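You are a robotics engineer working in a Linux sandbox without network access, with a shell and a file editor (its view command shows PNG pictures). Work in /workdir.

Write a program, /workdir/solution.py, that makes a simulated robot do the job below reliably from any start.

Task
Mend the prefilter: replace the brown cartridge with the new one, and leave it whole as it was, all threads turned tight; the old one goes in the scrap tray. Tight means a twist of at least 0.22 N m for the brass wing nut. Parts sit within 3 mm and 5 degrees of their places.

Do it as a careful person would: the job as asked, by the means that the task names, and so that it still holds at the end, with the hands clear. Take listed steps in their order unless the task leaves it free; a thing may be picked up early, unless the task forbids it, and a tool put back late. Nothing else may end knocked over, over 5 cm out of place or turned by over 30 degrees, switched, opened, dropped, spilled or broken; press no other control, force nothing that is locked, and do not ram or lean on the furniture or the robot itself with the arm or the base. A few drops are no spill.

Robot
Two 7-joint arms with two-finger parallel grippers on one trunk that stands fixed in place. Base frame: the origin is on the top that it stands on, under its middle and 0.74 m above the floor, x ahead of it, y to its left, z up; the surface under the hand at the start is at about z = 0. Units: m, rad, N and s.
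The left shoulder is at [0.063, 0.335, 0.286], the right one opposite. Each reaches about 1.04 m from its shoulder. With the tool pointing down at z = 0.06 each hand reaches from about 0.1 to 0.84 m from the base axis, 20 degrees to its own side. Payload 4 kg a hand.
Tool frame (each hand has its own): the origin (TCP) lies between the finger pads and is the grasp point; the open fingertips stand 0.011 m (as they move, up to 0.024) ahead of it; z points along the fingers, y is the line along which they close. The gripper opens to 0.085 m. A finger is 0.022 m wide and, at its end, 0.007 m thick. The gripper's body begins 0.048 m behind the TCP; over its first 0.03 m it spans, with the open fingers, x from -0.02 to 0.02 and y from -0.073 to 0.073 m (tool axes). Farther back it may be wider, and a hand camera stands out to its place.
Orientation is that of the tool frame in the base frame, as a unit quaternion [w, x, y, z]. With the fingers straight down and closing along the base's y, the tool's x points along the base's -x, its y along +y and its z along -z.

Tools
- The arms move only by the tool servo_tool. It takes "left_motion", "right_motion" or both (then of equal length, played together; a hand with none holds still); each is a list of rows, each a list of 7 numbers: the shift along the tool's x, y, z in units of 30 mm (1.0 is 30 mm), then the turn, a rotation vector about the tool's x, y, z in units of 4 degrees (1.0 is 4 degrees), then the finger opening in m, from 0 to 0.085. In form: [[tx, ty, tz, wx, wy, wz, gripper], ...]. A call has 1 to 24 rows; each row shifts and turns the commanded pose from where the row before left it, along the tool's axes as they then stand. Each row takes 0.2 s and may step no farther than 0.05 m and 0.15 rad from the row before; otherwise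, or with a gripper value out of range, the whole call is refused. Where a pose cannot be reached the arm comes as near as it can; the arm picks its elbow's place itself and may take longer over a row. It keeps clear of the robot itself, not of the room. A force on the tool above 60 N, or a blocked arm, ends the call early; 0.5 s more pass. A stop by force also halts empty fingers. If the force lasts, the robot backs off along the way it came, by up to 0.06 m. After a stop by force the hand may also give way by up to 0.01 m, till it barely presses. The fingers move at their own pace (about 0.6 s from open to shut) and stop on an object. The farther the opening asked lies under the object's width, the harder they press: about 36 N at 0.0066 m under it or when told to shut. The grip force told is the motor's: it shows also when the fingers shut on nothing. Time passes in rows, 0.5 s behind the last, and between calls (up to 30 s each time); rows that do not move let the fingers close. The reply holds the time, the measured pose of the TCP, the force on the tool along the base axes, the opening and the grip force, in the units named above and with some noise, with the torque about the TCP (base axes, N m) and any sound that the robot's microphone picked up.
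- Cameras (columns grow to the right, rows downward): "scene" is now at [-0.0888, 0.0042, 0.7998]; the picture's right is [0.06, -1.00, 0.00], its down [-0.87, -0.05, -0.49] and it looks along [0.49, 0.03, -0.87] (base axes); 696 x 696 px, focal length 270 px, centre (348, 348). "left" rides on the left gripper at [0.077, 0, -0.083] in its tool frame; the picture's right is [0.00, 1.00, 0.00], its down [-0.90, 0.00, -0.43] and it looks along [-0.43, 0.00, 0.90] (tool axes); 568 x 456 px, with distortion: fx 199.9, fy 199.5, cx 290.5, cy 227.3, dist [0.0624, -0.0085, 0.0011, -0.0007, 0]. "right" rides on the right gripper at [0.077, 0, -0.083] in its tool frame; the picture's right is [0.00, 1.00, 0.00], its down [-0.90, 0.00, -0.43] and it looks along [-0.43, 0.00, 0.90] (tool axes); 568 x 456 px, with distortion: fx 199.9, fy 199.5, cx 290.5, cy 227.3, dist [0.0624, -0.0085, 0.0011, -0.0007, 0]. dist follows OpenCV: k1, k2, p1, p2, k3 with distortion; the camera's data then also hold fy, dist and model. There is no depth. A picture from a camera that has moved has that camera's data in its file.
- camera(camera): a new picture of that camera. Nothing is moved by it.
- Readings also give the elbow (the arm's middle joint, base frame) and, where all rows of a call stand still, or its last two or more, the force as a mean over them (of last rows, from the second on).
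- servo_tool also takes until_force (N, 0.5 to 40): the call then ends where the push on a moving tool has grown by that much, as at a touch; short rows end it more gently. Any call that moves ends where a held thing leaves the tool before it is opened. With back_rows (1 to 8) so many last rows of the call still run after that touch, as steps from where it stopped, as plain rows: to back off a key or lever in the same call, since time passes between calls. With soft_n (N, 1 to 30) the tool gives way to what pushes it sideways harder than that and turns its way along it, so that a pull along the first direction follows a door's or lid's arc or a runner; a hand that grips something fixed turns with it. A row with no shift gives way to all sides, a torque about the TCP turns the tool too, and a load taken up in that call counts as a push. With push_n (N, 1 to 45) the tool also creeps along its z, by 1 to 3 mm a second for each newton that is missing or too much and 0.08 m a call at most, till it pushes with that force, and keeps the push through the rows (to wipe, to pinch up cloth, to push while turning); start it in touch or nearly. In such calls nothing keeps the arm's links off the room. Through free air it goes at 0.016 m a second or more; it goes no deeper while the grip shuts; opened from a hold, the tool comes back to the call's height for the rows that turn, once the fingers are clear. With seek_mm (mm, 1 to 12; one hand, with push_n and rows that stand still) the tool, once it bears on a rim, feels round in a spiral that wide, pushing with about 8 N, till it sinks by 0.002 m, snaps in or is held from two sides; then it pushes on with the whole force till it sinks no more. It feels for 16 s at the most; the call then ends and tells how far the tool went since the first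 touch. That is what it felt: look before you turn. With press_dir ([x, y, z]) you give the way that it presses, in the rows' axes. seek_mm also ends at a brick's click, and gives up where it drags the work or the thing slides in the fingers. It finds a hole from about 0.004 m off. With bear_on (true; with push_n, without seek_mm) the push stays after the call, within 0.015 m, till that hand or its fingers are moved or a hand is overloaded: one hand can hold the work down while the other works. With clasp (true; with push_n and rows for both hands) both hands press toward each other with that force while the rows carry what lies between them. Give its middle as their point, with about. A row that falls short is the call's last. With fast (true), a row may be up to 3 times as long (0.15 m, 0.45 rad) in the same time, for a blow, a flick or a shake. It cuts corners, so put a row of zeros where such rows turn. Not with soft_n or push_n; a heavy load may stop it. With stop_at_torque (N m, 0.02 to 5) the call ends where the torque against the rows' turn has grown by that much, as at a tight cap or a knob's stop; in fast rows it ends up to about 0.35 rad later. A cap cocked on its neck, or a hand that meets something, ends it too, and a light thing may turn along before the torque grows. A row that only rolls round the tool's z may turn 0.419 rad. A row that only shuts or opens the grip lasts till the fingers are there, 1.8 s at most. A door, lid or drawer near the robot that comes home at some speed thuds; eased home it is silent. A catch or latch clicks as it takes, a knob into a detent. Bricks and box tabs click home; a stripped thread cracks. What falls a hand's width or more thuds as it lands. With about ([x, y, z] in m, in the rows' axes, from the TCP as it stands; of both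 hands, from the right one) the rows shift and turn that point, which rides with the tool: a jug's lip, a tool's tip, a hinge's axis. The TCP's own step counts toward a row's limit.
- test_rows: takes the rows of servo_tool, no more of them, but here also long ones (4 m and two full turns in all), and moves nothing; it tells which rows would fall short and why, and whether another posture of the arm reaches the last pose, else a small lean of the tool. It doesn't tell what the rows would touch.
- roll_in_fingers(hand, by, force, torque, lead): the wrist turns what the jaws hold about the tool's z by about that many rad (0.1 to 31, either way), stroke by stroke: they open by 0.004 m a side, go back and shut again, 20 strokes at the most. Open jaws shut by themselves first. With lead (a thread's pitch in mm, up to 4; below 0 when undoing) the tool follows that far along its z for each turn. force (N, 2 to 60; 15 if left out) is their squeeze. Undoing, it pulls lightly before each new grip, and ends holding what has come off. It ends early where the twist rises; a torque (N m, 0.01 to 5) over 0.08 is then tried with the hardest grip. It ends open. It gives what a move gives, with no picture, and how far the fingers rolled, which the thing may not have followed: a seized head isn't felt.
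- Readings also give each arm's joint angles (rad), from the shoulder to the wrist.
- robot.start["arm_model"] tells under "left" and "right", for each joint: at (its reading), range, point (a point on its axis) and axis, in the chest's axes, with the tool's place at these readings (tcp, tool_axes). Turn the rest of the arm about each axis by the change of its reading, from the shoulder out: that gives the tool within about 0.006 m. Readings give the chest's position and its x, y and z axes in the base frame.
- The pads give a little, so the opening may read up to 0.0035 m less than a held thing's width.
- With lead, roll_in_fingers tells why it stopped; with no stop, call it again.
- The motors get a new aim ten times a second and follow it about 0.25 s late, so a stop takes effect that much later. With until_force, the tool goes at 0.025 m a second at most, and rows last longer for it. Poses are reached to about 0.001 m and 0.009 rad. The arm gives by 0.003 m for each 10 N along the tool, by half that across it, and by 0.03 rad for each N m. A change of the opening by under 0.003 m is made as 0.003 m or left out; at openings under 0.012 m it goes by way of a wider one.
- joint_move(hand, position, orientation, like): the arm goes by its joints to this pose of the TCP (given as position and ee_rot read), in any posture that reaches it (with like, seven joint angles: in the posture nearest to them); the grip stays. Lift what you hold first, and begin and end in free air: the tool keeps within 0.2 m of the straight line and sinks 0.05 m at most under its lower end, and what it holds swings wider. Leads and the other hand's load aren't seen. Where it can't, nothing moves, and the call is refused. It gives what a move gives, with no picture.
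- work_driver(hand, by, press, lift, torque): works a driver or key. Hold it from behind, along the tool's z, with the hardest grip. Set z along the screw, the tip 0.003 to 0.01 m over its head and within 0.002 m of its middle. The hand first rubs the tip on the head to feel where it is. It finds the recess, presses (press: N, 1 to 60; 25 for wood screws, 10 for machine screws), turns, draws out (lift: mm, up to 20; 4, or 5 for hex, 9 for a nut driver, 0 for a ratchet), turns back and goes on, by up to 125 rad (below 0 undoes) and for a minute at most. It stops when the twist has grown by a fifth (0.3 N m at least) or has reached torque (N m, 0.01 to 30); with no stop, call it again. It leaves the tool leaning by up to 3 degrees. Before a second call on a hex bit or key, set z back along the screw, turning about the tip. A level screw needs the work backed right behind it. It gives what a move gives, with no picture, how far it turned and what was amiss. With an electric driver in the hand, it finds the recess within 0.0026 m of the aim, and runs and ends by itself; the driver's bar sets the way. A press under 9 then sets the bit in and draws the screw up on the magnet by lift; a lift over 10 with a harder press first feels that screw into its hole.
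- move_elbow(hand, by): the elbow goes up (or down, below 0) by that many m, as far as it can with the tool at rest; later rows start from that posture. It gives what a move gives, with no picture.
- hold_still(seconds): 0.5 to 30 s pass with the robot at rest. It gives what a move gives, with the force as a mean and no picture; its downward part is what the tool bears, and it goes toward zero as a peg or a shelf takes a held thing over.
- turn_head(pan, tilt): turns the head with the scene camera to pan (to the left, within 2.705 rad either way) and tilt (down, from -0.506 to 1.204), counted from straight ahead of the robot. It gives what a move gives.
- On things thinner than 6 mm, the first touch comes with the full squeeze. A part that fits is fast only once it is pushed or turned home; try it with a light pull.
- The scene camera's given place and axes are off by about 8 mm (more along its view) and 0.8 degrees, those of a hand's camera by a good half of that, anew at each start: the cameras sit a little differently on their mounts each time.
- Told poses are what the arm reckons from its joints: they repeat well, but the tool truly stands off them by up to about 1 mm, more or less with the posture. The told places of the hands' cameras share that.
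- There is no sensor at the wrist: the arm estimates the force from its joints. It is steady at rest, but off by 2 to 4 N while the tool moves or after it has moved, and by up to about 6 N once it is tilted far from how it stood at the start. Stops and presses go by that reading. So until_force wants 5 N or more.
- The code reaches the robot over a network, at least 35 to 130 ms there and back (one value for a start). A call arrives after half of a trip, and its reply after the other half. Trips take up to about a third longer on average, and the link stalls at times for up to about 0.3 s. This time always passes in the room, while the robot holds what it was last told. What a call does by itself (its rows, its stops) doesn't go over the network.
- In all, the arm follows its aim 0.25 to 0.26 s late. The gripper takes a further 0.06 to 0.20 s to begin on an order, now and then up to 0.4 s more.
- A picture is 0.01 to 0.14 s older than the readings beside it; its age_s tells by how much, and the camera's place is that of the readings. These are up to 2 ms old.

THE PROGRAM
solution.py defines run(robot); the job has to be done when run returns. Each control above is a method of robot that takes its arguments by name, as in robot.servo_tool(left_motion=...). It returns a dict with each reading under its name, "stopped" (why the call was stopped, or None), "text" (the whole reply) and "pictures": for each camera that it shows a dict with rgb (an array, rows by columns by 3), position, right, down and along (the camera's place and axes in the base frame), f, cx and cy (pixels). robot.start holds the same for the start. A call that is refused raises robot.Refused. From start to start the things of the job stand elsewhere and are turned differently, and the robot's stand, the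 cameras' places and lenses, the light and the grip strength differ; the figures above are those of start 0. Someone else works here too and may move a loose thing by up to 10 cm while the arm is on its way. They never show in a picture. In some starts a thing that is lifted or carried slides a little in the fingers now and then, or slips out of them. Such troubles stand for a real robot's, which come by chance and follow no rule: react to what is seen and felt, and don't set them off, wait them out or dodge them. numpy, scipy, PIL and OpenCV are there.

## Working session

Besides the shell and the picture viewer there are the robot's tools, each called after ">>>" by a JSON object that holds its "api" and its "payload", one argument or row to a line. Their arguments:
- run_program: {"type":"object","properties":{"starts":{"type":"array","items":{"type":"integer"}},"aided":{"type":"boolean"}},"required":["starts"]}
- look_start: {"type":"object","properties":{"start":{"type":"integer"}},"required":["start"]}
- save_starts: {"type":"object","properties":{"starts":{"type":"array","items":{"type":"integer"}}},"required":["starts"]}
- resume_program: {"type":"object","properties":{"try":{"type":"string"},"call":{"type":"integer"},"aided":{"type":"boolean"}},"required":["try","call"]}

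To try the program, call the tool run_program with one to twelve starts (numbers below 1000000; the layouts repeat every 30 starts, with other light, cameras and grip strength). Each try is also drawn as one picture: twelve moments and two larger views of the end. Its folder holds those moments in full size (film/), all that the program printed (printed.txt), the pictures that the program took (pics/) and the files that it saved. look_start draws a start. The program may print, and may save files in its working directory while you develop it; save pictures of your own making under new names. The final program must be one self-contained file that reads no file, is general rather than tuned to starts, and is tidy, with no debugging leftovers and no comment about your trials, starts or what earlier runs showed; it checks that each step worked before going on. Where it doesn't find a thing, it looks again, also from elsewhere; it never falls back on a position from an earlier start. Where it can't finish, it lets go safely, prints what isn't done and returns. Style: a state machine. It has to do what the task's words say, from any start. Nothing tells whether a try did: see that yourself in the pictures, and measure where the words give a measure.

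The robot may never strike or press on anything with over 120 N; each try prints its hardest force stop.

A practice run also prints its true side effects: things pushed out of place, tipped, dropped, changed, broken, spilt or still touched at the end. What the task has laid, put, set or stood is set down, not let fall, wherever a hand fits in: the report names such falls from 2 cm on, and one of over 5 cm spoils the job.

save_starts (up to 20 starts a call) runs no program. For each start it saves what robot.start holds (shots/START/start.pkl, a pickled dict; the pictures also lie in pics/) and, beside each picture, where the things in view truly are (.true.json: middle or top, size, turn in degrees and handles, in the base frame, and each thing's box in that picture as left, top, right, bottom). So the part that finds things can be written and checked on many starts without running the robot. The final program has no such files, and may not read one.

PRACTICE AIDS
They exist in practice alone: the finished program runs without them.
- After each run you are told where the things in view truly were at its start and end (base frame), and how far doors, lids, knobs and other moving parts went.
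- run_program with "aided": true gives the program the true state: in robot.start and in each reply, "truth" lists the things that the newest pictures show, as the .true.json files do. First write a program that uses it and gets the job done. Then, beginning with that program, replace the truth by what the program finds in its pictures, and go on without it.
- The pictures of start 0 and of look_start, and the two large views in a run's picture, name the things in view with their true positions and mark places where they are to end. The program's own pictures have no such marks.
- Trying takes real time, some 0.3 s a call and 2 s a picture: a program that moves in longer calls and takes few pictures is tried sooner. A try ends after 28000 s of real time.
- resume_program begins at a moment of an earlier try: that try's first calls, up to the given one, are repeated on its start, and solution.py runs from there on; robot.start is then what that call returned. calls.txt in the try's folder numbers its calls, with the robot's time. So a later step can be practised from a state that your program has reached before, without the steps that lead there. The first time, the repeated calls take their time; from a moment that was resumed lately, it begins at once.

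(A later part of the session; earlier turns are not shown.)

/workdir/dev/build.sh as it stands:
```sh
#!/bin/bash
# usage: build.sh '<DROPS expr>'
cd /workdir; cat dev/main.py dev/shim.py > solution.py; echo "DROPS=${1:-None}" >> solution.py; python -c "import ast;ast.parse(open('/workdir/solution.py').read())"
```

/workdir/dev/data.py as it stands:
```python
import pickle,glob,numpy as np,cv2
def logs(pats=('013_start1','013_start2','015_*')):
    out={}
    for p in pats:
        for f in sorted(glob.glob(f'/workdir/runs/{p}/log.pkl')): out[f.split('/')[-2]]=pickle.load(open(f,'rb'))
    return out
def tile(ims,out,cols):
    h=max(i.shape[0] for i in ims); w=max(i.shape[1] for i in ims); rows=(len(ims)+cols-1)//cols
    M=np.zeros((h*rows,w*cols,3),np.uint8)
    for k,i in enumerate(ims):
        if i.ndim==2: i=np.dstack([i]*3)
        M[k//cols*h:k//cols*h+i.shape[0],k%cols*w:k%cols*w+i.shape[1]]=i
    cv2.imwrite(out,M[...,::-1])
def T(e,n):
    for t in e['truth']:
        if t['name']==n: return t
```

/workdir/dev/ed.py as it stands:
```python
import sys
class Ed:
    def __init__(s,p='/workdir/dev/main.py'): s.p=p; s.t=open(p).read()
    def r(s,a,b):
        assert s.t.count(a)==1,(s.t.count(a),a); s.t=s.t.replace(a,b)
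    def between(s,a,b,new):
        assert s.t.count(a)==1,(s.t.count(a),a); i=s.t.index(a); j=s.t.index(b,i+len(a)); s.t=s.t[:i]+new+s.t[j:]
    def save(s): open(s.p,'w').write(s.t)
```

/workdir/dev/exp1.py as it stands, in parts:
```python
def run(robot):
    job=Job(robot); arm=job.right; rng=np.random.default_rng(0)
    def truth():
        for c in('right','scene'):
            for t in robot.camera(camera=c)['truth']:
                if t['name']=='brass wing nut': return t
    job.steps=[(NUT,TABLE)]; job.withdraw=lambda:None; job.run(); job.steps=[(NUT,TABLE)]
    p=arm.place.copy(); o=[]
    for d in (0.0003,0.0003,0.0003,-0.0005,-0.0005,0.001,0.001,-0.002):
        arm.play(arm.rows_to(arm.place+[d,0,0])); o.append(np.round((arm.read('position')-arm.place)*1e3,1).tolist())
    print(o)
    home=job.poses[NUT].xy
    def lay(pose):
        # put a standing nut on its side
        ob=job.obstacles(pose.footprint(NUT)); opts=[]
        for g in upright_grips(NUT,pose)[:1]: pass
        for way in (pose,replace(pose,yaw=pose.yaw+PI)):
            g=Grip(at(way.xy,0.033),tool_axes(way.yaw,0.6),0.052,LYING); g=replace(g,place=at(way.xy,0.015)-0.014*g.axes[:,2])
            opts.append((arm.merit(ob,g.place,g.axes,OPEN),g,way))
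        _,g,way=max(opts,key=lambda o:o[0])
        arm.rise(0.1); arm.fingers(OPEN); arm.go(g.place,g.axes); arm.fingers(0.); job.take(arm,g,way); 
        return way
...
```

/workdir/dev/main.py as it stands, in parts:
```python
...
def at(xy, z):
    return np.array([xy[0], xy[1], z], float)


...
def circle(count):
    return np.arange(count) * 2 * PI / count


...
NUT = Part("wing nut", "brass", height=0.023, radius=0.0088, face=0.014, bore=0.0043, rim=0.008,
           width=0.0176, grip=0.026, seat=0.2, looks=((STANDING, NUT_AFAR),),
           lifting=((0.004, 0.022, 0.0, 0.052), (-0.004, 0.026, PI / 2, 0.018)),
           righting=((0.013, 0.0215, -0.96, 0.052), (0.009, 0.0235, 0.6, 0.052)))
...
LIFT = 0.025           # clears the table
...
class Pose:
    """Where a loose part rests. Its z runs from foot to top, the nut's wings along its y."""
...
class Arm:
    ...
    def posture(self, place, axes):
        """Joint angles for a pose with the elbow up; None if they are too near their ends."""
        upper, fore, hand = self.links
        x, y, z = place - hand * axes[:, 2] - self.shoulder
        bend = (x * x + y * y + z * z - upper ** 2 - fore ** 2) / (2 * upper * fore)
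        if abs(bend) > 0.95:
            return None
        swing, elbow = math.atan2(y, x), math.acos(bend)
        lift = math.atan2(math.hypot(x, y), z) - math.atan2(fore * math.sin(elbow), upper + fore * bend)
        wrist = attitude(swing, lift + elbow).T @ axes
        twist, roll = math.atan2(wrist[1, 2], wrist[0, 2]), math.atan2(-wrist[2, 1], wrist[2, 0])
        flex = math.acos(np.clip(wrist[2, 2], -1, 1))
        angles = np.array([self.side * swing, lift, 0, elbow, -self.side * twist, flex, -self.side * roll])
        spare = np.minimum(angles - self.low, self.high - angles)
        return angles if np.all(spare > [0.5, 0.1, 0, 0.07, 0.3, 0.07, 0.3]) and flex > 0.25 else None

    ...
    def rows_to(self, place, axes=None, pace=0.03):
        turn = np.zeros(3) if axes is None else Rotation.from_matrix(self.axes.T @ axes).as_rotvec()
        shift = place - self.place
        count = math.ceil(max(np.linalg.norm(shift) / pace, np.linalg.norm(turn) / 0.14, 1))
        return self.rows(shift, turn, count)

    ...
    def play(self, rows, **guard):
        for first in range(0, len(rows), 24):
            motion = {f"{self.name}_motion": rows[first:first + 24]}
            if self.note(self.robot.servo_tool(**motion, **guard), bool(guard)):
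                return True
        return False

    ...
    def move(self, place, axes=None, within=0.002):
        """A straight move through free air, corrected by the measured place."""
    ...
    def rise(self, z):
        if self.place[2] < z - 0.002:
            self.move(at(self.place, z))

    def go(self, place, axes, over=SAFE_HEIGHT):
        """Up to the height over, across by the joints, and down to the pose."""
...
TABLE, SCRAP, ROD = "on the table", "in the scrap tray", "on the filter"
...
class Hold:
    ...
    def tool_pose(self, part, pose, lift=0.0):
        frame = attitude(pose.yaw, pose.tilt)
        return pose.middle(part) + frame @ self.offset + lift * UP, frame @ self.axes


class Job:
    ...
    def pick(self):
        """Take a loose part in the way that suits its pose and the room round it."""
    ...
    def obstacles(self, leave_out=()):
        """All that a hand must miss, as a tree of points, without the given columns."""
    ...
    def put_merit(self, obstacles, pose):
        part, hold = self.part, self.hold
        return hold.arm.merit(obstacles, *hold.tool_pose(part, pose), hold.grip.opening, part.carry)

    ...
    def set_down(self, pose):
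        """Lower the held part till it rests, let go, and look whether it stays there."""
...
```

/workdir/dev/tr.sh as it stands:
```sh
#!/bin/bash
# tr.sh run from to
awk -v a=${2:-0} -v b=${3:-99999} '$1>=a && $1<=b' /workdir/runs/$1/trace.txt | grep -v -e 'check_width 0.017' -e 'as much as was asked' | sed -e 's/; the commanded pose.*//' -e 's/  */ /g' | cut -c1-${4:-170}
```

>>> {"api": "resume_program", "payload": {
  "try": "020_start24",
  "call": 95,
  "aided": true
}}

```text
start 24: the program ran to its end; ended at 254 s after 0 calls; force stops 1, the hardest at 99 N; side effects: none; picture: runs/022_start24/film.png
truly, at the start (base frame, m): cartridge middle [0.339, -0.19, 0.055], turned 101.0 degrees; clear filter dome middle [0.36, 0.0, 0.119], turned -90.0 degrees; brass wing nut middle [0.36, 0.0, 0.204], turned -90.0 degrees; brown cartridge middle [0.36, 0.0, 0.108], turned -90.0 degrees; scrap top [0.34, 0.29, 0.004], turned -90.0 degrees; food tin middle [0.12, 0.02, 0.053], turned -97.0 degrees
truly, at the end (base frame, m): cartridge middle [0.335, -0.191, 0.055], turned 101.0 degrees; clear filter dome middle [0.36, 0.0, 0.119], turned -90.0 degrees; brass wing nut middle [0.487, -0.15, 0.012], turned 89.0 degrees; brown cartridge middle [0.36, 0.0, 0.108], turned -90.0 degrees; scrap top [0.34, 0.29, 0.004], turned -90.0 degrees; leaflet middle [0.671, 0.13, 0.133], turned -100.0 degrees; food tin middle [0.12, 0.02, 0.053], turned -97.0 degrees; scrap tray middle [0.34, 0.29, 0.015], turned -90.0 degrees
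254.1 [0.4773, -0.1478, 0.0297] [-2.3, 0.1, -0.3] [-0.03, -0.16, 0.02] 0.0852 [0.524, 0.723, -0.136, 2.309, 2.279, 0.541, 0.278] None
6, 0.02]
right_opening: 0.0852
right_grasp_force: 0.1
right_joint angles: [0.524, 0.723, -0.136, 2.309, 2.279, 0.541, 0.278]
right_elbow: [0.3028, -0.1961, 0.6019]
right joints allow a turn about the tool's z of: [4.189, -3.665]
chest position: [0.0001, 0.0001, 0.2858]
chest axes: [[1.0, 0.0, 0.0], [0.0, 1.0, 0.0], [0.0, 0.0, 1.0]]
head pan, tilt: [-0.099, 1.1]
stops so far: 1, the hardest at 99 N
```

```bash
cd /workdir; cat > solution.py <<'EOF'
def run(robot):
    print(robot.start['text'][:300]); print(robot.start['text'][-700:])
EOF
```

```text
(no output)
```

>>> {"api": "resume_program", "payload": {
  "try": "020_start24",
  "call": 94,
  "aided": true
}}

```text
start 24: the program ran to its end; ended at 253 s after 0 calls; force stops 1, the hardest at 99 N; side effects: wf nut is still touched; picture: runs/023_start24/film.png
truly, at the start (base frame, m): cartridge middle [0.339, -0.19, 0.055], turned 101.0 degrees; clear filter dome middle [0.36, 0.0, 0.119], turned -90.0 degrees; brass wing nut middle [0.36, 0.0, 0.204], turned -90.0 degrees; brown cartridge middle [0.36, 0.0, 0.108], turned -90.0 degrees; scrap top [0.34, 0.29, 0.004], turned -90.0 degrees; food tin middle [0.12, 0.02, 0.053], turned -97.0 degrees
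truly, at the end (base frame, m): cartridge middle [0.336, -0.191, 0.055], turned 101.0 degrees; clear filter dome middle [0.36, 0.0, 0.119], turned -90.0 degrees; brass wing nut middle [0.489, -0.149, 0.014], turned 91.0 degrees; brown cartridge middle [0.36, 0.0, 0.108], turned -90.0 degrees; scrap top [0.34, 0.29, 0.004], turned -90.0 degrees; leaflet middle [0.671, 0.13, 0.133], turned -100.0 degrees; food tin middle [0.12, 0.02, 0.053], turned -97.0 degrees; scrap tray middle [0.34, 0.29, 0.015], turned -90.0 degrees
time_s: 252.8
left_position: [0.2801, 0.2702, 0.4497]
left_ee_rot: [0.0, 1.0, -0.002, 0.001]
left_ft_force: [0.8, 1.6, -1.7]
left_wrist_torque: [-0.12, 0.18, -0.08]
left_opening: 0.0852
left_grasp_force: 0.0
left_joint angles: [0.215, -0.192, -0.033, 1.569, -0.005, 1.763, -0.244]
left_elbow: [-0.016
: [0.4777, -0.1485, 0.0304]
right_ee_rot: [0.27, 0.002, 0.963, -0.001]
right_ft_force: [0.3, 3.3, 8.8]
right_wrist_torque: [-0.34, 0.3, -0.24]
right_opening: 0.052
right_grasp_force: 39.8
right_joint angles: [0.524, 0.712, -0.124, 2.297, 2.264, 0.503, 0.302]
right_elbow: [0.3008, -0.1981, 0.6051]
right joints allow a turn about the tool's z of: [4.189, -3.665]
chest position: [-0.0, 0.0001, 0.2858]
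chest axes: [[1.0, 0.0, 0.0002], [0.0, 1.0, 0.0], [-0.0002, 0.0, 1.0]]
head pan, tilt: [-0.099, 1.1]
stops so far: 1, the hardest at 99 N
stopped in row 1 (right hand): the force on the tool passed its limit at 99 N (the readings are from after the stop); the commanded pose is now the measured one
```

```bash
cd /workdir/dev; cat > x.py <<'EOF'
from ed import *
e=Ed()
e.r('''        if self.place[2] < z - 0.002:
            self.move(at(self.place, z))
''','''        """Straight up to z, slowly at first in case the hand is in touch with something."""
        if self.place[2] < z - 0.002:
            self.play(self.rows_to(at(self.place, min(z, self.place[2] + 0.012)), pace=0.004))
            self.move(at(self.place, z))
''')
e.r("and flex > 0.25 else","and flex > 0.4 else")
e.save()
e=Ed('exp1.py')
e.between("    p=arm.place.copy(); o=[]","    def lay(","""    home=np.array([0.5,-0.38]); job.steps=[(NUT,ROD)]; job.pick(); q=max([Pose(home,y) for y in circle(12)],key=lambda p:job.put_merit(job.obstacles(),p)); arm.go(*job.hold.tool_pose(NUT,q,LIFT)); job.set_down(q)
""")
e.r("        _,g,way=max(opts,key=lambda o:o[0])\n","        mm,g,way=max(opts,key=lambda o:o[0]); assert mm>0.01\n")
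e.save()
EOF
python x.py; cat main.py exp1.py > ../solution.py
```

```text
(no output)
```

>>> {"api": "run_program", "payload": {
  "starts": [24],
  "aided": true
}}

```text
start 24: the program ran to its end; ended at 1607 s after 644 calls; force stops 0; side effects: none; picture: runs/024_start24/film.png
truly, at the start (base frame, m): cartridge middle [0.339, -0.19, 0.055], turned 101.0 degrees; clear filter dome middle [0.36, 0.0, 0.119], turned -90.0 degrees; brass wing nut middle [0.36, 0.0, 0.204], turned -90.0 degrees; brown cartridge middle [0.36, 0.0, 0.108], turned -90.0 degrees; scrap top [0.34, 0.29, 0.004], turned -90.0 degrees; food tin middle [0.12, 0.02, 0.053], turned -97.0 degrees
truly, at the end (base frame, m): cartridge middle [0.339, -0.19, 0.055], turned 101.0 degrees; clear filter dome middle [0.36, 0.0, 0.119], turned -90.0 degrees; brass wing nut middle [0.504, -0.379, 0.012], turned 180.0 degrees; brown cartridge middle [0.36, 0.0, 0.108], turned -90.0 degrees; scrap top [0.34, 0.29, 0.004], turned -90.0 degrees; scrap tray middle [0.34, 0.29, 0.015], turned -90.0 degrees
The wing nut is on the table.
Done: the new cartridge is in, the nut is tight, the old cartridge is in the tray.
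(0.013, 0.0215, -0.96, 0.082) 90 False 0.0212 0.0216 0.0516 -0.2 -> 0 13
(0.009, 0.0235, 0.6, 0.082) 90 False 0.0225 0.0234 0.0516 2.3 -> 0 29
(0.013, 0.0215, -0.96, 0.064) 90 False 0.0211 0.0212 0.0516 1.4 -> 0 14
(0.009, 0.0235, 0.6, 0.064) 90 False 0.0224 0.0233 0.0516 3.4 -> 0 29
(0.011, 0.02, -0.96, 0.064) 90 False 0.0192 0.0207 0.0516 5.5 -> 0 13
(0.007, 0.022, 0.6, 0.064) 90 False 0.0212 0.0235 0.0516 4.8 -> 0 29
(0.013, 0.0215, -0.96, 0.082) 90 False 0.0209 0.0211 0.0516 0.9 -> 0 13
(0.009, 0.0235, 0.6, 0.082) 90 False 0.0229 0.0233 0.0516 5.7 -> 0 29
(0.013, 0.0215, -0.96, 0.064) 90 False 0.0214 0.0218 0.0516 1.3 -> 0 14
(0.009, 0.0235, 0.6, 0.064) 90 False 0.0226 0.0232 0.0516 4.2 -> 0 12
(0.011, 0.02, -0.96, 0.064) 90 False 0.0192 0.021 0.0516 5.9 -> 0 13
(0.007, 0.022, 0.6, 0.064) 90 False 0.0212 0.0234 0.0516 4.2 -> 0 12
```

```bash
cd /workdir; dev/build.sh "lambda rng:{int(rng.choice([2,3,4,5,4,5,1,6]))}"
```

```text
(no output)
```

>>> {"api": "run_program", "payload": {
  "starts": [25,26,27,28,29,2,3,4],
  "aided": true
}}

```text
start 25: the program ran to its end; ended at 1394 s after 522 calls; force stops 0; side effects: wf scrap was pushed out of place; picture: runs/025_start25/film.png
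truly, at the start (base frame, m): cartridge middle [0.421, -0.202, 0.055], turned -162.0 degrees; clear filter dome middle [0.219, 0.007, 0.119], turned -45.0 degrees; brass wing nut middle [0.219, 0.007, 0.204], turned -45.0 degrees; brown cartridge middle [0.219, 0.007, 0.108], turned -45.0 degrees; scrap top [0.0, 0.198, 0.004], turned -45.0 degrees; leaflet middle [0.475, 0.116, 0.133], turned -63.0 degrees
truly, at the end (base frame, m): cartridge middle [0.421, -0.202, 0.055], turned -162.0 degrees; clear filter dome middle [0.344, -0.318, 0.074], turned -104.0 degrees; brass wing nut middle [0.569, -0.218, 0.012], turned 90.0 degrees; brown cartridge middle [0.001, 0.206, 0.026], turned -135.0 degrees; scrap top [-0.099, 0.149, 0.004], turned 45.0 degrees; scrap tray middle [-0.099, 0.149, 0.015], turned 45.0 degrees; food tin middle [0.035, -0.148, 0.053], turned -52.0 degrees; leaflet middle [0.475, 0.116, 0.133], turned -63.0 degrees
The new cartridge is on the table.
The wing nut is on the table.
The dome is on the table.
scrap: the right hand was held up on its way down
park: it found no way there; nothing moved
scrap: the part slipped out of the fingers
pick: the fingers did not get down beside the brown cartridge
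pick: the fingers did not get down beside the brown cartridge
pick: the fingers did not get down beside the brown cartridge
pick: the fingers did not get down beside the brown cartridge
pick: the fingers did not get down beside the brown cartridge
pick: the fingers did not get down beside the brown cartridge
pick: the fingers did not get down beside the brown cartridge
pick: the fingers did not get down beside the brown cartridge
pick: the fingers did not get down beside the brown cartridge
pick: the fingers did not get down beside the brown cartridge
pick: the fingers did not get down beside the brown cartridge
pick: the fingers did not get down beside the brown cartridge
pick: the fingers did not get down beside the brown cartridge
pick: the fingers did not get down beside the brown cartridge
pick: the fingers did not get down beside the brown cartridge
pick: the fingers did not get down beside the brown cartridge
scrap: it found no way there; nothing moved
park: it found no way there; nothing moved
park: it found no way there; nothing moved
park: it found no way there; nothing moved
park: it found no way there; nothing moved
park: it found no way there; nothing moved
park: it found no way there; nothing moved
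park: it found no way there; nothing moved
park: it found no way there; nothing moved
park: it found no way there; nothing moved
park: it found no way there; nothing moved
park: it found no way there; nothing moved
park: it found no way there; nothing moved
park: it found no way there; nothing moved
park: it found no way there; nothing moved
park: it found no way there; nothing moved
park: it found no way there; nothing moved
park: it found no way there; nothing moved
park: it found no way there; nothing moved
let_go: the right hand fell short of its aim
withdraw: the right hand fell short of its aim
Not done: the brown cartridge is not yet safely in the scrap tray.
Not done: the new cartridge is not yet safely on the filter.
Not done: the dome is not yet safely on the filter.
Not done: the wing nut is not yet safely on the filter.

start 26: the program ran to its end; ended at 1398 s after 672 calls; force stops 0; side effects: none; picture: runs/025_start26/film.png
truly, at the start (base frame, m): cartridge middle [0.212, -0.235, 0.055], turned -46.0 degrees; clear filter dome middle [0.36, -0.1, 0.119], turned -90.0 degrees; brass wing nut middle [0.36, -0.1, 0.204], turned -90.0 degrees; brown cartridge middle [0.36, -0.1, 0.108], turned -90.0 degrees; scrap top [0.34, 0.19, 0.004], turned -90.0 degrees; scrap tray middle [0.34, 0.19, 0.015], turned -90.0 degrees
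truly, at the end (base frame, m): cartridge middle [0.36, -0.101, 0.108], turned -46.0 degrees; clear filter dome middle [0.283, -0.407, 0.039], turned -54.0 degrees; brass wing nut middle [0.487, 0.023, 0.012], turned -168.0 degrees; brown cartridge middle [0.345, 0.194, 0.059], turned -60.0 degrees; scrap top [0.34, 0.19, 0.004], turned -90.0 degrees
The new cartridge is on the table.
park: the part slipped out of the fingers
The wing nut is on the table.
The dome is on the table.
The brown cartridge is in the scrap tray.
The new cartridge is on the filter.
mount: the part slipped out of the fingers
pick: the dome is out of reach
pick: the dome is out of reach
pick: the dome is out of reach
pick: the dome is out of reach
pick: the dome is out of reach
pick: the dome is out of reach
pick: the dome is out of reach
pick: the dome is out of reach
pick: the dome is out of reach
pick: the dome is out of reach
pick: the dome is out of reach
pick: the dome is out of reach
pick: the dome is out of reach
pick: the dome is out of reach
pick: the dome is out of reach
pick: the dome is out of reach
pick: the dome is out of reach
pick: the dome is out of reach
pick: the dome is out of reach
pick: the dome is out of reach
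pick: the dome is out of reach
pick: the dome is out of reach
pick: the dome is out of reach
pick: the dome is out of reach
pick: the dome is out of reach
pick: the dome is out of reach
pick: the dome is out of reach
pick: the dome is out of reach
pick: the dome is out of reach
pick: the dome is out of reach
pick: the dome is out of reach
pick: the dome is out of reach
pick: the dome is out of reach
pick: the dome is out of reach
pick: the dome is out of reach
Not done: the dome is not yet safely on the filter.
Not done: the wing nut is not yet safely on the filter.
Not done: the brown cartridge is not yet safely in the scrap tray.

start 27: the program ran to its end; ended at 6260 s after 2113 calls; force stops 0; side effects: none; picture: runs/025_start27/film.png
truly, at the start (base frame, m): cartridge middle [0.249, -0.353, 0.055], turned -179.0 degrees; clear filter dome middle [0.26, -0.15, 0.119], turned -90.0 degrees; brass wing nut middle [0.26, -0.15, 0.204], turned -90.0 degrees; brown cartridge middle [0.26, -0.15, 0.108], turned -90.0 degrees; scrap top [0.24, 0.14, 0.004], turned -90.0 degrees; leaflet middle [0.522, -0.186, 0.133], turned -76.0 degrees
truly, at the end (base frame, m): cartridge middle [0.249, -0.353, 0.055], turned -179.0 degrees; clear filter dome middle [0.359, -0.325, 0.074], turned -152.0 degrees; brass wing nut middle [0.409, -0.5, 0.012], turned 61.0 degrees; brown cartridge middle [0.41, 0.104, 0.025], turned -1.0 degrees; scrap top [0.24, 0.14, 0.004], turned -90.0 degrees
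The new cartridge is on the table.
The wing nut is on the table.
The dome is on the table.
scrap: the part slipped out of the fingers
Not done: the brown cartridge is not yet safely in the scrap tray.
Not done: the new cartridge is not yet safely on the filter.
Not done: the dome is not yet safely on the filter.
Not done: the wing nut is not yet safely on the filter.

start 28: the program ran to its end; ended at 631 s after 265 calls; force stops 0; side effects: wf old was dropped, not set down; picture: runs/025_start28/film.png
truly, at the start (base frame, m): cartridge middle [0.476, -0.225, 0.055], turned -86.0 degrees; clear filter dome middle [0.36, -0.1, 0.119], turned -90.0 degrees; brass wing nut middle [0.36, -0.1, 0.204], turned -90.0 degrees; brown cartridge middle [0.36, -0.1, 0.108], turned -90.0 degrees; scrap top [0.34, 0.19, 0.004], turned -90.0 degrees; scrap tray middle [0.34, 0.19, 0.015], turned -90.0 degrees; food tin middle [0.12, -0.08, 0.053], turned -97.0 degrees
truly, at the end (base frame, m): cartridge middle [0.36, -0.101, 0.108], turned -71.0 degrees; clear filter dome middle [0.36, -0.1, 0.119], turned -75.0 degrees; brass wing nut middle [0.36, -0.1, 0.204], turned 86.0 degrees; brown cartridge middle [0.337, 0.228, 0.029], turned -76.0 degrees; scrap top [0.34, 0.19, 0.004], turned -90.0 degrees
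The new cartridge is on the table.
The wing nut is on the table.
The dome is on the table.
scrap: the part slipped out of the fingers
The brown cartridge is in the scrap tray.
The new cartridge is on the filter.
The dome is on the filter.
The nut took a twist of 1.16 N m.
The wing nut is on the filter.
The brown cartridge is in the scrap tray.
Done: the new cartridge is in, the nut is tight, the old cartridge is in the tray.

start 29: the program ran to its end; ended at 693 s after 290 calls; force stops 0; side effects: none; picture: runs/025_start29/film.png
truly, at the start (base frame, m): cartridge middle [0.418, -0.236, 0.055], turned 83.0 degrees; clear filter dome middle [0.36, -0.1, 0.119], turned -90.0 degrees; brass wing nut middle [0.36, -0.1, 0.204], turned -90.0 degrees; brown cartridge middle [0.36, -0.1, 0.108], turned -90.0 degrees; scrap top [0.34, 0.19, 0.004], turned -90.0 degrees; scrap tray middle [0.34, 0.19, 0.015], turned -90.0 degrees; food tin middle [0.12, -0.08, 0.053], turned -97.0 degrees
truly, at the end (base frame, m): cartridge middle [0.36, -0.101, 0.108], turned 98.0 degrees; clear filter dome middle [0.36, -0.1, 0.119], turned -23.0 degrees; brass wing nut middle [0.36, -0.1, 0.204], turned 112.0 degrees; brown cartridge middle [0.34, 0.195, 0.059], turned -60.0 degrees; scrap top [0.34, 0.19, 0.004], turned -90.0 degrees
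The new cartridge is on the table.
The wing nut is on the table.
park: the part slipped out of the fingers
The dome is on the table.
The brown cartridge is in the scrap tray.
The new cartridge is on the filter.
The dome is on the filter.
The nut took a twist of 0.67 N m.
The wing nut is on the filter.
The brown cartridge is in the scrap tray.
Done: the new cartridge is in, the nut is tight, the old cartridge is in the tray.

start 2: the program ran to its end; ended at 1631 s after 924 calls; force stops 0; side effects: wf old was dropped, not set down; picture: runs/025_start2/film.png
truly, at the start (base frame, m): cartridge middle [0.307, -0.202, 0.055], turned -39.0 degrees; clear filter dome middle [0.36, 0.0, 0.119], turned -90.0 degrees; brass wing nut middle [0.36, 0.0, 0.204], turned -90.0 degrees; brown cartridge middle [0.36, 0.0, 0.108], turned -90.0 degrees; scrap top [0.34, 0.29, 0.004], turned -90.0 degrees; leaflet middle [0.59, -0.108, 0.133], turned -77.0 degrees; scrap tray middle [0.34, 0.29, 0.015], turned -90.0 degrees
truly, at the end (base frame, m): cartridge middle [0.307, -0.202, 0.055], turned -39.0 degrees; clear filter dome middle [0.211, -0.076, 0.074], turned -59.0 degrees; brass wing nut middle [0.16, 0.174, 0.012], turned 1.0 degrees; scrap top [0.327, 0.318, 0.004], turned -84.0 degrees; scrap tray middle [0.327, 0.318, 0.015], turned -84.0 degrees
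The new cartridge is on the table.
The wing nut is on the table.
The dome is on the table.
scrap: the part slipped out of the fingers
find: the tray is not to be seen
find: the tray is not to be seen
find: the tray is not to be seen
find: the tray is not to be seen
find: the tray is not to be seen
find: the tray is not to be seen
find: the tray is not to be seen
find: the tray is not to be seen
find: the tray is not to be seen
find: the tray is not to be seen
find: the tray is not to be seen
find: the tray is not to be seen
find: the tray is not to be seen
find: the tray is not to be seen
find: the tray is not to be seen
find: the tray is not to be seen
find: the tray is not to be seen
find: the tray is not to be seen
find: the tray is not to be seen
find: the tray is not to be seen
find: the tray is not to be seen
find: the tray is not to be seen
find: the tray is not to be seen
find: the tray is not to be seen
find: the tray is not to be seen
find: the tray is not to be seen
find: the tray is not to be seen
find: the tray is not to be seen
find: the tray is not to be seen
find: the tray is not to be seen
find: the tray is not to be seen
find: the tray is not to be seen
find: the tray is not to be seen
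find: the tray is not to be seen
find: the tray is not to be seen
find: no hand can look at that place
Not done: the brown cartridge is not yet safely in the scrap tray.
Not done: the new cartridge is not yet safely on the filter.
Not done: the dome is not yet safely on the filter.
Not done: the wing nut is not yet safely on the filter.

start 3: the program did not end by itself; ended at 416 s after 174 calls; force stops 0; side effects: wf nut is still touched; picture: runs/025_start3/film.png
truly, at the start (base frame, m): cartridge middle [0.265, -0.243, 0.055], turned 139.0 degrees; clear filter dome middle [0.36, -0.1, 0.119], turned -90.0 degrees; brass wing nut middle [0.36, -0.1, 0.204], turned -90.0 degrees; brown cartridge middle [0.36, -0.1, 0.108], turned -90.0 degrees; scrap top [0.34, 0.19, 0.004], turned -90.0 degrees; scrap tray middle [0.34, 0.19, 0.015], turned -90.0 degrees; leaflet middle [0.622, -0.139, 0.133], turned -102.0 degrees; food tin middle [0.12, -0.08, 0.053], turned -97.0 degrees
truly, at the end (base frame, m): cartridge middle [0.265, -0.243, 0.055], turned 139.0 degrees; clear filter dome middle [0.36, -0.1, 0.119], turned -90.0 degrees; brass wing nut middle [0.142, 0.079, 0.035], turned -142.0 degrees; brown cartridge middle [0.36, -0.1, 0.108], turned -90.0 degrees; scrap top [0.34, 0.19, 0.004], turned -90.0 degrees; food tin middle [0.12, -0.08, 0.053], turned -97.0 degrees; scrap tray middle [0.34, 0.19, 0.015], turned -90.0 degrees
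The new cartridge is on the table.
park: the part slipped out of the fingers
park: the part slipped out of the fingers

start 4: the program ran to its end; ended at 1317 s after 795 calls; force stops 0; side effects: none; picture: runs/025_start4/film.png
truly, at the start (base frame, m): cartridge middle [0.297, -0.366, 0.055], turned 118.0 degrees; clear filter dome middle [0.21, -0.2, 0.119], turned -90.0 degrees; brass wing nut middle [0.21, -0.2, 0.204], turned -90.0 degrees; brown cartridge middle [0.21, -0.2, 0.108], turned -90.0 degrees; scrap top [0.19, 0.09, 0.004], turned -90.0 degrees; leaflet middle [0.445, -0.077, 0.133], turned -105.0 degrees
truly, at the end (base frame, m): cartridge middle [0.149, -0.322, 0.025], turned -177.0 degrees; clear filter dome middle [0.285, -0.525, 0.074], turned 180.0 degrees; brass wing nut middle [0.435, -0.425, 0.012], turned 30.0 degrees; brown cartridge middle [0.181, 0.09, 0.059], turned -81.0 degrees; scrap top [0.19, 0.09, 0.004], turned -90.0 degrees
The new cartridge is on the table.
The wing nut is on the table.
The dome is on the table.
The brown cartridge is in the scrap tray.
mount: the part slipped out of the fingers
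find: it found no way there; nothing moved
find: it found no way there; nothing moved
find: it found no way there; nothing moved
find: it found no way there; nothing moved
find: it found no way there; nothing moved
find: it found no way there; nothing moved
find: it found no way there; nothing moved
find: it found no way there; nothing moved
find: it found no way there; nothing moved
find: it found no way there; nothing moved
find: it found no way there; nothing moved
find: it found no way there; nothing moved
find: it found no way there; nothing moved
find: it found no way there; nothing moved
find: it found no way there; nothing moved
find: it found no way there; nothing moved
find: it found no way there; nothing moved
find: it found no way there; nothing moved
find: it found no way there; nothing moved
find: it found no way there; nothing moved
find: it found no way there; nothing moved
find: it found no way there; nothing moved
find: it found no way there; nothing moved
find: it found no way there; nothing moved
find: it found no way there; nothing moved
find: it found no way there; nothing moved
find: it found no way there; nothing moved
find: it found no way there; nothing moved
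find: it found no way there; nothing moved
find: it found no way there; nothing moved
find: it found no way there; nothing moved
find: it found no way there; nothing moved
find: it found no way there; nothing moved
find: it found no way there; nothing moved
find: it found no way there; nothing moved
find: it found no way there; nothing moved
Not done: the new cartridge is not yet safely on the filter.
Not done: the dome is not yet safely on the filter.
Not done: the wing nut is not yet safely on the filter.
Not done: the brown cartridge is not yet safely in the scrap tray.
```

```bash
cd /workdir; f(){ dev/tr.sh "$@" | grep -v -e 'search take' -e take_stock -e ' back_off'; }; echo 25; f 025_start25 235 400 150 | head -24; echo 26; f 025_start26 470 640 150| grep -A8 -m1 'DEV DROP\|left the tool' | head -14; echo 27; f 025_start27 260 400 150| head -22; echo 3; f 025_start3 190 500 150 | tail -14; tail -3 runs/025_start3/calls.txt; tail -3 runs/025_start3/printed.txt
```

```text
25
 250.1 check_width 0.035 z 0.1956 Tz 0.1
 253.5 park dome
 269.2 release at [ 0.3449 -0.3185 0.1505]
 271.8 set_down [ 0.3447 -0.3183] yaw 300 tilt 0 seen [ 0.3447 -0.3193] yaw 300 tilt 0 | true [0.344, -0.318, 0.074] yaw -104.0 tilt 0
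 271.8 take_off brown cartridge
 271.8 choose_grip right [0.22 0.007 0.164] z [-0. 0. -1.] w 0.052 result 0.0 merit 0.040
 288.7 check_width 0.0517 z 0.1647 Tz -0.05
 292.0 scrap brown cartridge
 294.6 search locate_tray z0.020 n2 0.85@-0.004,0.201
 302.1 NOTE right hand out of reach, approached as far as the arm can: row 18 (row 18: the arm would meet the other arm; short by 0.006 m and 0.0 rad)
 302.1 TROUBLE Trouble('the right hand was held up on its way down') [0. 0.205 0.173] [0.28 0.27 0.45]
 306.1 park brown cartridge
 306.1 TROUBLE Refused('it found no way there; nothing moved') [-0. 0.204 0.336] [0.28 0.27 0.45]
 307.3 park brown cartridge
 324.7 release at [ 0.495 -0.343 0.1116]
 327.0 set_down [ 0.4947 -0.3433] yaw 240 tilt 0 seen [ 0.4952 -0.3433] yaw 240 tilt 0 | true [0.495, -0.343, 0.055] yaw -166.0 tilt 0
 327.0 pick brown cartridge
 327.0 choose_grip right [ 0.495 -0.343 0.111] z [ 0. 0. -1.] w 0.052 result 0.0 merit 0.040
 341.0 centre_over [ 0.4952 -0.3433] yaw 240 tilt 0 | true [0.495, -0.343, 0.055] yaw -166.0 tilt 0
 346.0 check_width 0.0517 z 0.1112 Tz 0.06
 348.1 scrap brown cartridge
 351.7 DEV DROP brown cartridge
 362.1 TROUBLE Slipped('the part slipped out of the fingers') [0.153 0.029 0.335] [0.28 0.27 0.45]
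 369.7 cpu 10.3
26
 631.4 NOTE stopped in row 4 (right hand): the held thing left the tool
 631.4 TROUBLE Slipped('the part slipped out of the fingers') [ 0.36 -0.35 0.268] [0.28 0.27 0.45]
 638.6 find dome
27
 270.1 check_width 0.0349 z 0.1960 Tz -0.07
 273.5 park dome
 288.4 release at [ 0.3596 -0.3234 0.1506]
 290.8 set_down [ 0.3595 -0.3237] yaw 300 tilt 0 seen [ 0.359 -0.3242] yaw 300 tilt 0 | true [0.359, -0.325, 0.074] yaw -152.0 tilt 0
 290.8 take_off brown cartridge
 290.8 choose_grip left [ 0.26 -0.149 0.164] z [-0. 0. -1.] w 0.052 result 0.0 merit 0.040
 314.6 check_width 0.0515 z 0.1651 Tz 0.19
 317.9 scrap brown cartridge
 317.9 DEV DROP brown cartridge
 323.3 TROUBLE Slipped('the part slipped out of the fingers') [ 0.299 -0.47 0.45 ] [0.248 0.088 0.335]
 331.8 find brown cartridge
 342.8 search candidates z0.110 n4 0.42@0.316,0.148 0.41@0.420,0.168 0.41@0.376,0.120
 342.8 search candidates z0.026 n4 0.27@0.356,0.156 0.26@0.436,0.124 0.16@0.452,0.172
 351.0 search examine z0.110 n2 0.70@0.414,0.142 0.65@0.368,0.162 0.15@0.298,0.014
 351.0 search examine z0.026 n2 0.54@0.406,0.156 0.27@0.356,0.156 0.27@0.456,0.148
 362.0 search examine z0.110 n2 0.66@0.382,0.162 0.56@0.430,0.144 0.06@0.332,0.164
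 362.0 search examine z0.026 n2 0.74@0.386,0.158 0.29@0.436,0.156 0.28@0.336,0.160
 362.0 search locate_tray z0.020 n2 0.71@0.241,0.141
 375.1 search examine z0.026 n1 0.87@0.390,0.157
 375.1 examine at [0.316 0.148] -> [0.39 0.157] yaw 154 tilt 90 | true [0.39, 0.155, 0.025] yaw -114.0 tilt 90
 375.1 cpu 14.5
 375.1 pick brown cartridge
3
 309.4 choose_grip right [0.137 0.096 0.026] z [-0. -0. -1.] w 0.018 result 1.6 merit 0.038
 338.8 check_width 0.0184 z 0.0264 Tz 0.04
 340.8 park wing nut
 341.3 NOTE stopped in row 1 (right hand): the held thing left the tool
 341.3 TROUBLE Slipped('the part slipped out of the fingers') [0.137 0.095 0.051] [0.28 0.269 0.45 ]
 350.0 find wing nut
 361.6 search candidates z0.012 n4 0.84@0.144,0.080 0.37@0.368,-0.048 0.24@0.272,0.256
 365.7 search examine z0.012 n2 0.90@0.144,0.080 0.24@0.134,-0.058 0.13@0.268,0.124
 380.6 search examine_nut z0.011 n1 0.47@0.143,0.077
 380.6 examine at [0.144 0.08 ] -> [0.1435 0.077 ] yaw 315 tilt 90 | true [0.144, 0.08, 0.01] yaw -142.0 tilt 133
 380.6 pick wing nut
 380.6 choose_grip right [0.15 0.071 0.024] z [-0.4 0.4 -0.83] w 0.052 result 0.0 merit 0.036
 412.1 check_width 0.0518 z 0.0235 Tz 0.07
 415.9 park wing nut
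172 412.1 s servo_tool
173 414.2 s servo_tool
174 415.9 s servo_tool
The new cartridge is on the table.
park: the part slipped out of the fingers
park: the part slipped out of the fingers
```

```bash
cd /workdir; f(){ dev/tr.sh "$@" | grep -v -e 'search take' -e take_stock -e ' back_off'; }; echo 2; f 025_start2 250 420 150 | grep -A12 -m1 'DEV DROP'; echo 4; f 025_start4 280 460 150| grep -A12 -m1 'DEV DROP'; echo 29; f 025_start29 200 460 150| grep -A14 -m1 'DEV DROP'; python - <<'EOF'
import sys; sys.path.insert(0,'dev')
import cv2,glob
from data import tile
ims=[]
for r,k in(('025_start25',3),('025_start25',5),('025_start25',11),('025_start27',11),('025_start2',11),('025_start4',11)):
    f=sorted(glob.glob(f'runs/{r}/film/*.png'))[k]; im=cv2.imread(f)[...,::-1].copy(); im=im[130:560,100:600].copy(); cv2.putText(im,r[4:]+' '+f.split('/')[-1],(4,14),0,0.5,(255,255,0),1); ims.append(im)
tile(ims,'dev/m1.png',3)
EOF
```

```text
2
 291.4 DEV DROP brown cartridge
 295.6 TROUBLE Slipped('the part slipped out of the fingers') [ 0.3 -0.47 0.45] [0.354 0.125 0.336]
 303.3 find brown cartridge
 314.3 search candidates z0.110 n4 0.38@0.500,-0.612 0.38@0.436,-0.612 0.36@0.376,-0.612
 314.3 search candidates z0.026 n4 0.23@0.500,-0.640 0.21@0.408,-0.640 0.20@0.300,-0.644
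 321.5 search examine z0.110 n2 0.46@0.540,-0.648 0.43@0.464,-0.648 0.36@0.590,-0.650
 321.5 search examine z0.026 n2 0.25@0.570,-0.648 0.25@0.428,-0.652 0.24@0.492,-0.644
 328.1 search examine z0.110 n2 0.43@0.594,-0.654 0.42@0.530,-0.652 0.39@0.478,-0.652
 328.1 search examine z0.026 n2 0.31@0.584,-0.648 0.24@0.478,-0.650 0.23@0.408,-0.656
 334.6 search examine z0.110 n2 0.46@0.612,-0.658 0.44@0.562,-0.658 0.38@0.512,-0.656
 334.6 search examine z0.026 n2 0.27@0.634,-0.654 0.24@0.456,-0.660 0.24@0.514,-0.662
 334.6 search locate_tray z0.020 n2 0.00@0.085,0.040
 334.6 TROUBLE Trouble('the tray is not to be seen') [ 0.594 -0.654 0.32 ] [0.28 0.27 0.45]
4
 340.0 DEV DROP new cartridge
 344.7 TROUBLE Slipped('the part slipped out of the fingers') [ 0.227 -0.231 0.336] [0.28 0.27 0.45]
 349.2 find new cartridge
 359.8 search candidates z0.110 n4 0.23@0.108,-0.272 0.22@-0.048,-0.140 0.22@0.832,0.164
 359.8 search candidates z0.026 n4 0.36@0.144,-0.332 0.30@0.468,-0.256 0.26@-0.208,-0.092
 367.8 search examine z0.110 n2 0.24@-0.020,-0.052 0.23@-0.026,-0.224 0.22@-0.064,-0.150
 367.8 search examine z0.026 n2 0.35@-0.012,-0.034 0.26@-0.120,-0.254 0.21@-0.152,-0.134
 377.6 TROUBLE Refused('it found no way there; nothing moved') [ 0.3 -0.47 0.45] [0.28 0.27 0.45]
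 379.4 find new cartridge
 393.2 search candidates z0.110 n4 0.23@0.084,-0.296 0.22@0.832,0.164 0.22@-0.048,-0.140
 393.2 search candidates z0.026 n4 0.36@0.144,-0.332 0.30@0.468,-0.256 0.26@-0.212,-0.092
 402.5 search examine z0.110 n2 0.25@-0.020,-0.052 0.23@-0.026,-0.224 0.22@-0.064,-0.150
 402.5 search examine z0.026 n2 0.34@-0.014,-0.032 0.26@-0.120,-0.254 0.22@-0.174,-0.094
29
 240.6 DEV DROP dome
 246.4 TROUBLE Slipped('the part slipped out of the fingers') [ 0.36 -0.316 0.375] [0.28 0.269 0.45 ]
 249.9 find dome
 260.7 search candidates z0.147 n4 0.53@0.052,0.000 0.50@0.004,-0.016 0.46@0.260,-0.424
 260.7 search candidates z0.040 n4 0.50@0.332,-0.440 0.17@0.368,-0.476 0.17@0.008,-0.032
 267.1 search examine z0.147 n2 0.42@0.308,-0.462 0.22@0.328,-0.416 0.02@0.352,-0.372
 267.1 search examine z0.040 n2 0.67@0.330,-0.438 0.15@0.368,-0.472 0.14@0.280,-0.452
 270.5 search examine z0.147 n2 0.42@0.326,-0.464 0.25@0.346,-0.418 0.04@0.366,-0.372
 270.5 search examine z0.040 n2 0.66@0.330,-0.438 0.15@0.368,-0.472 0.14@0.278,-0.452
 279.8 search examine z0.040 n1 0.70@0.328,-0.437
 279.8 examine at [ 0.26 -0.424] -> [ 0.328 -0.437] yaw 258 tilt 90 | true [0.33, -0.433, 0.039] yaw -12.0 tilt 90
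 279.8 pick dome
 279.8 choose_grip right [ 0.312 -0.511 0.048] z [ 0.12 0.55 -0.83] w 0.035 result 0.0 merit -0.042
 307.6 check_width 0.0331 z 0.0482 Tz 0.46
 309.6 park dome
```

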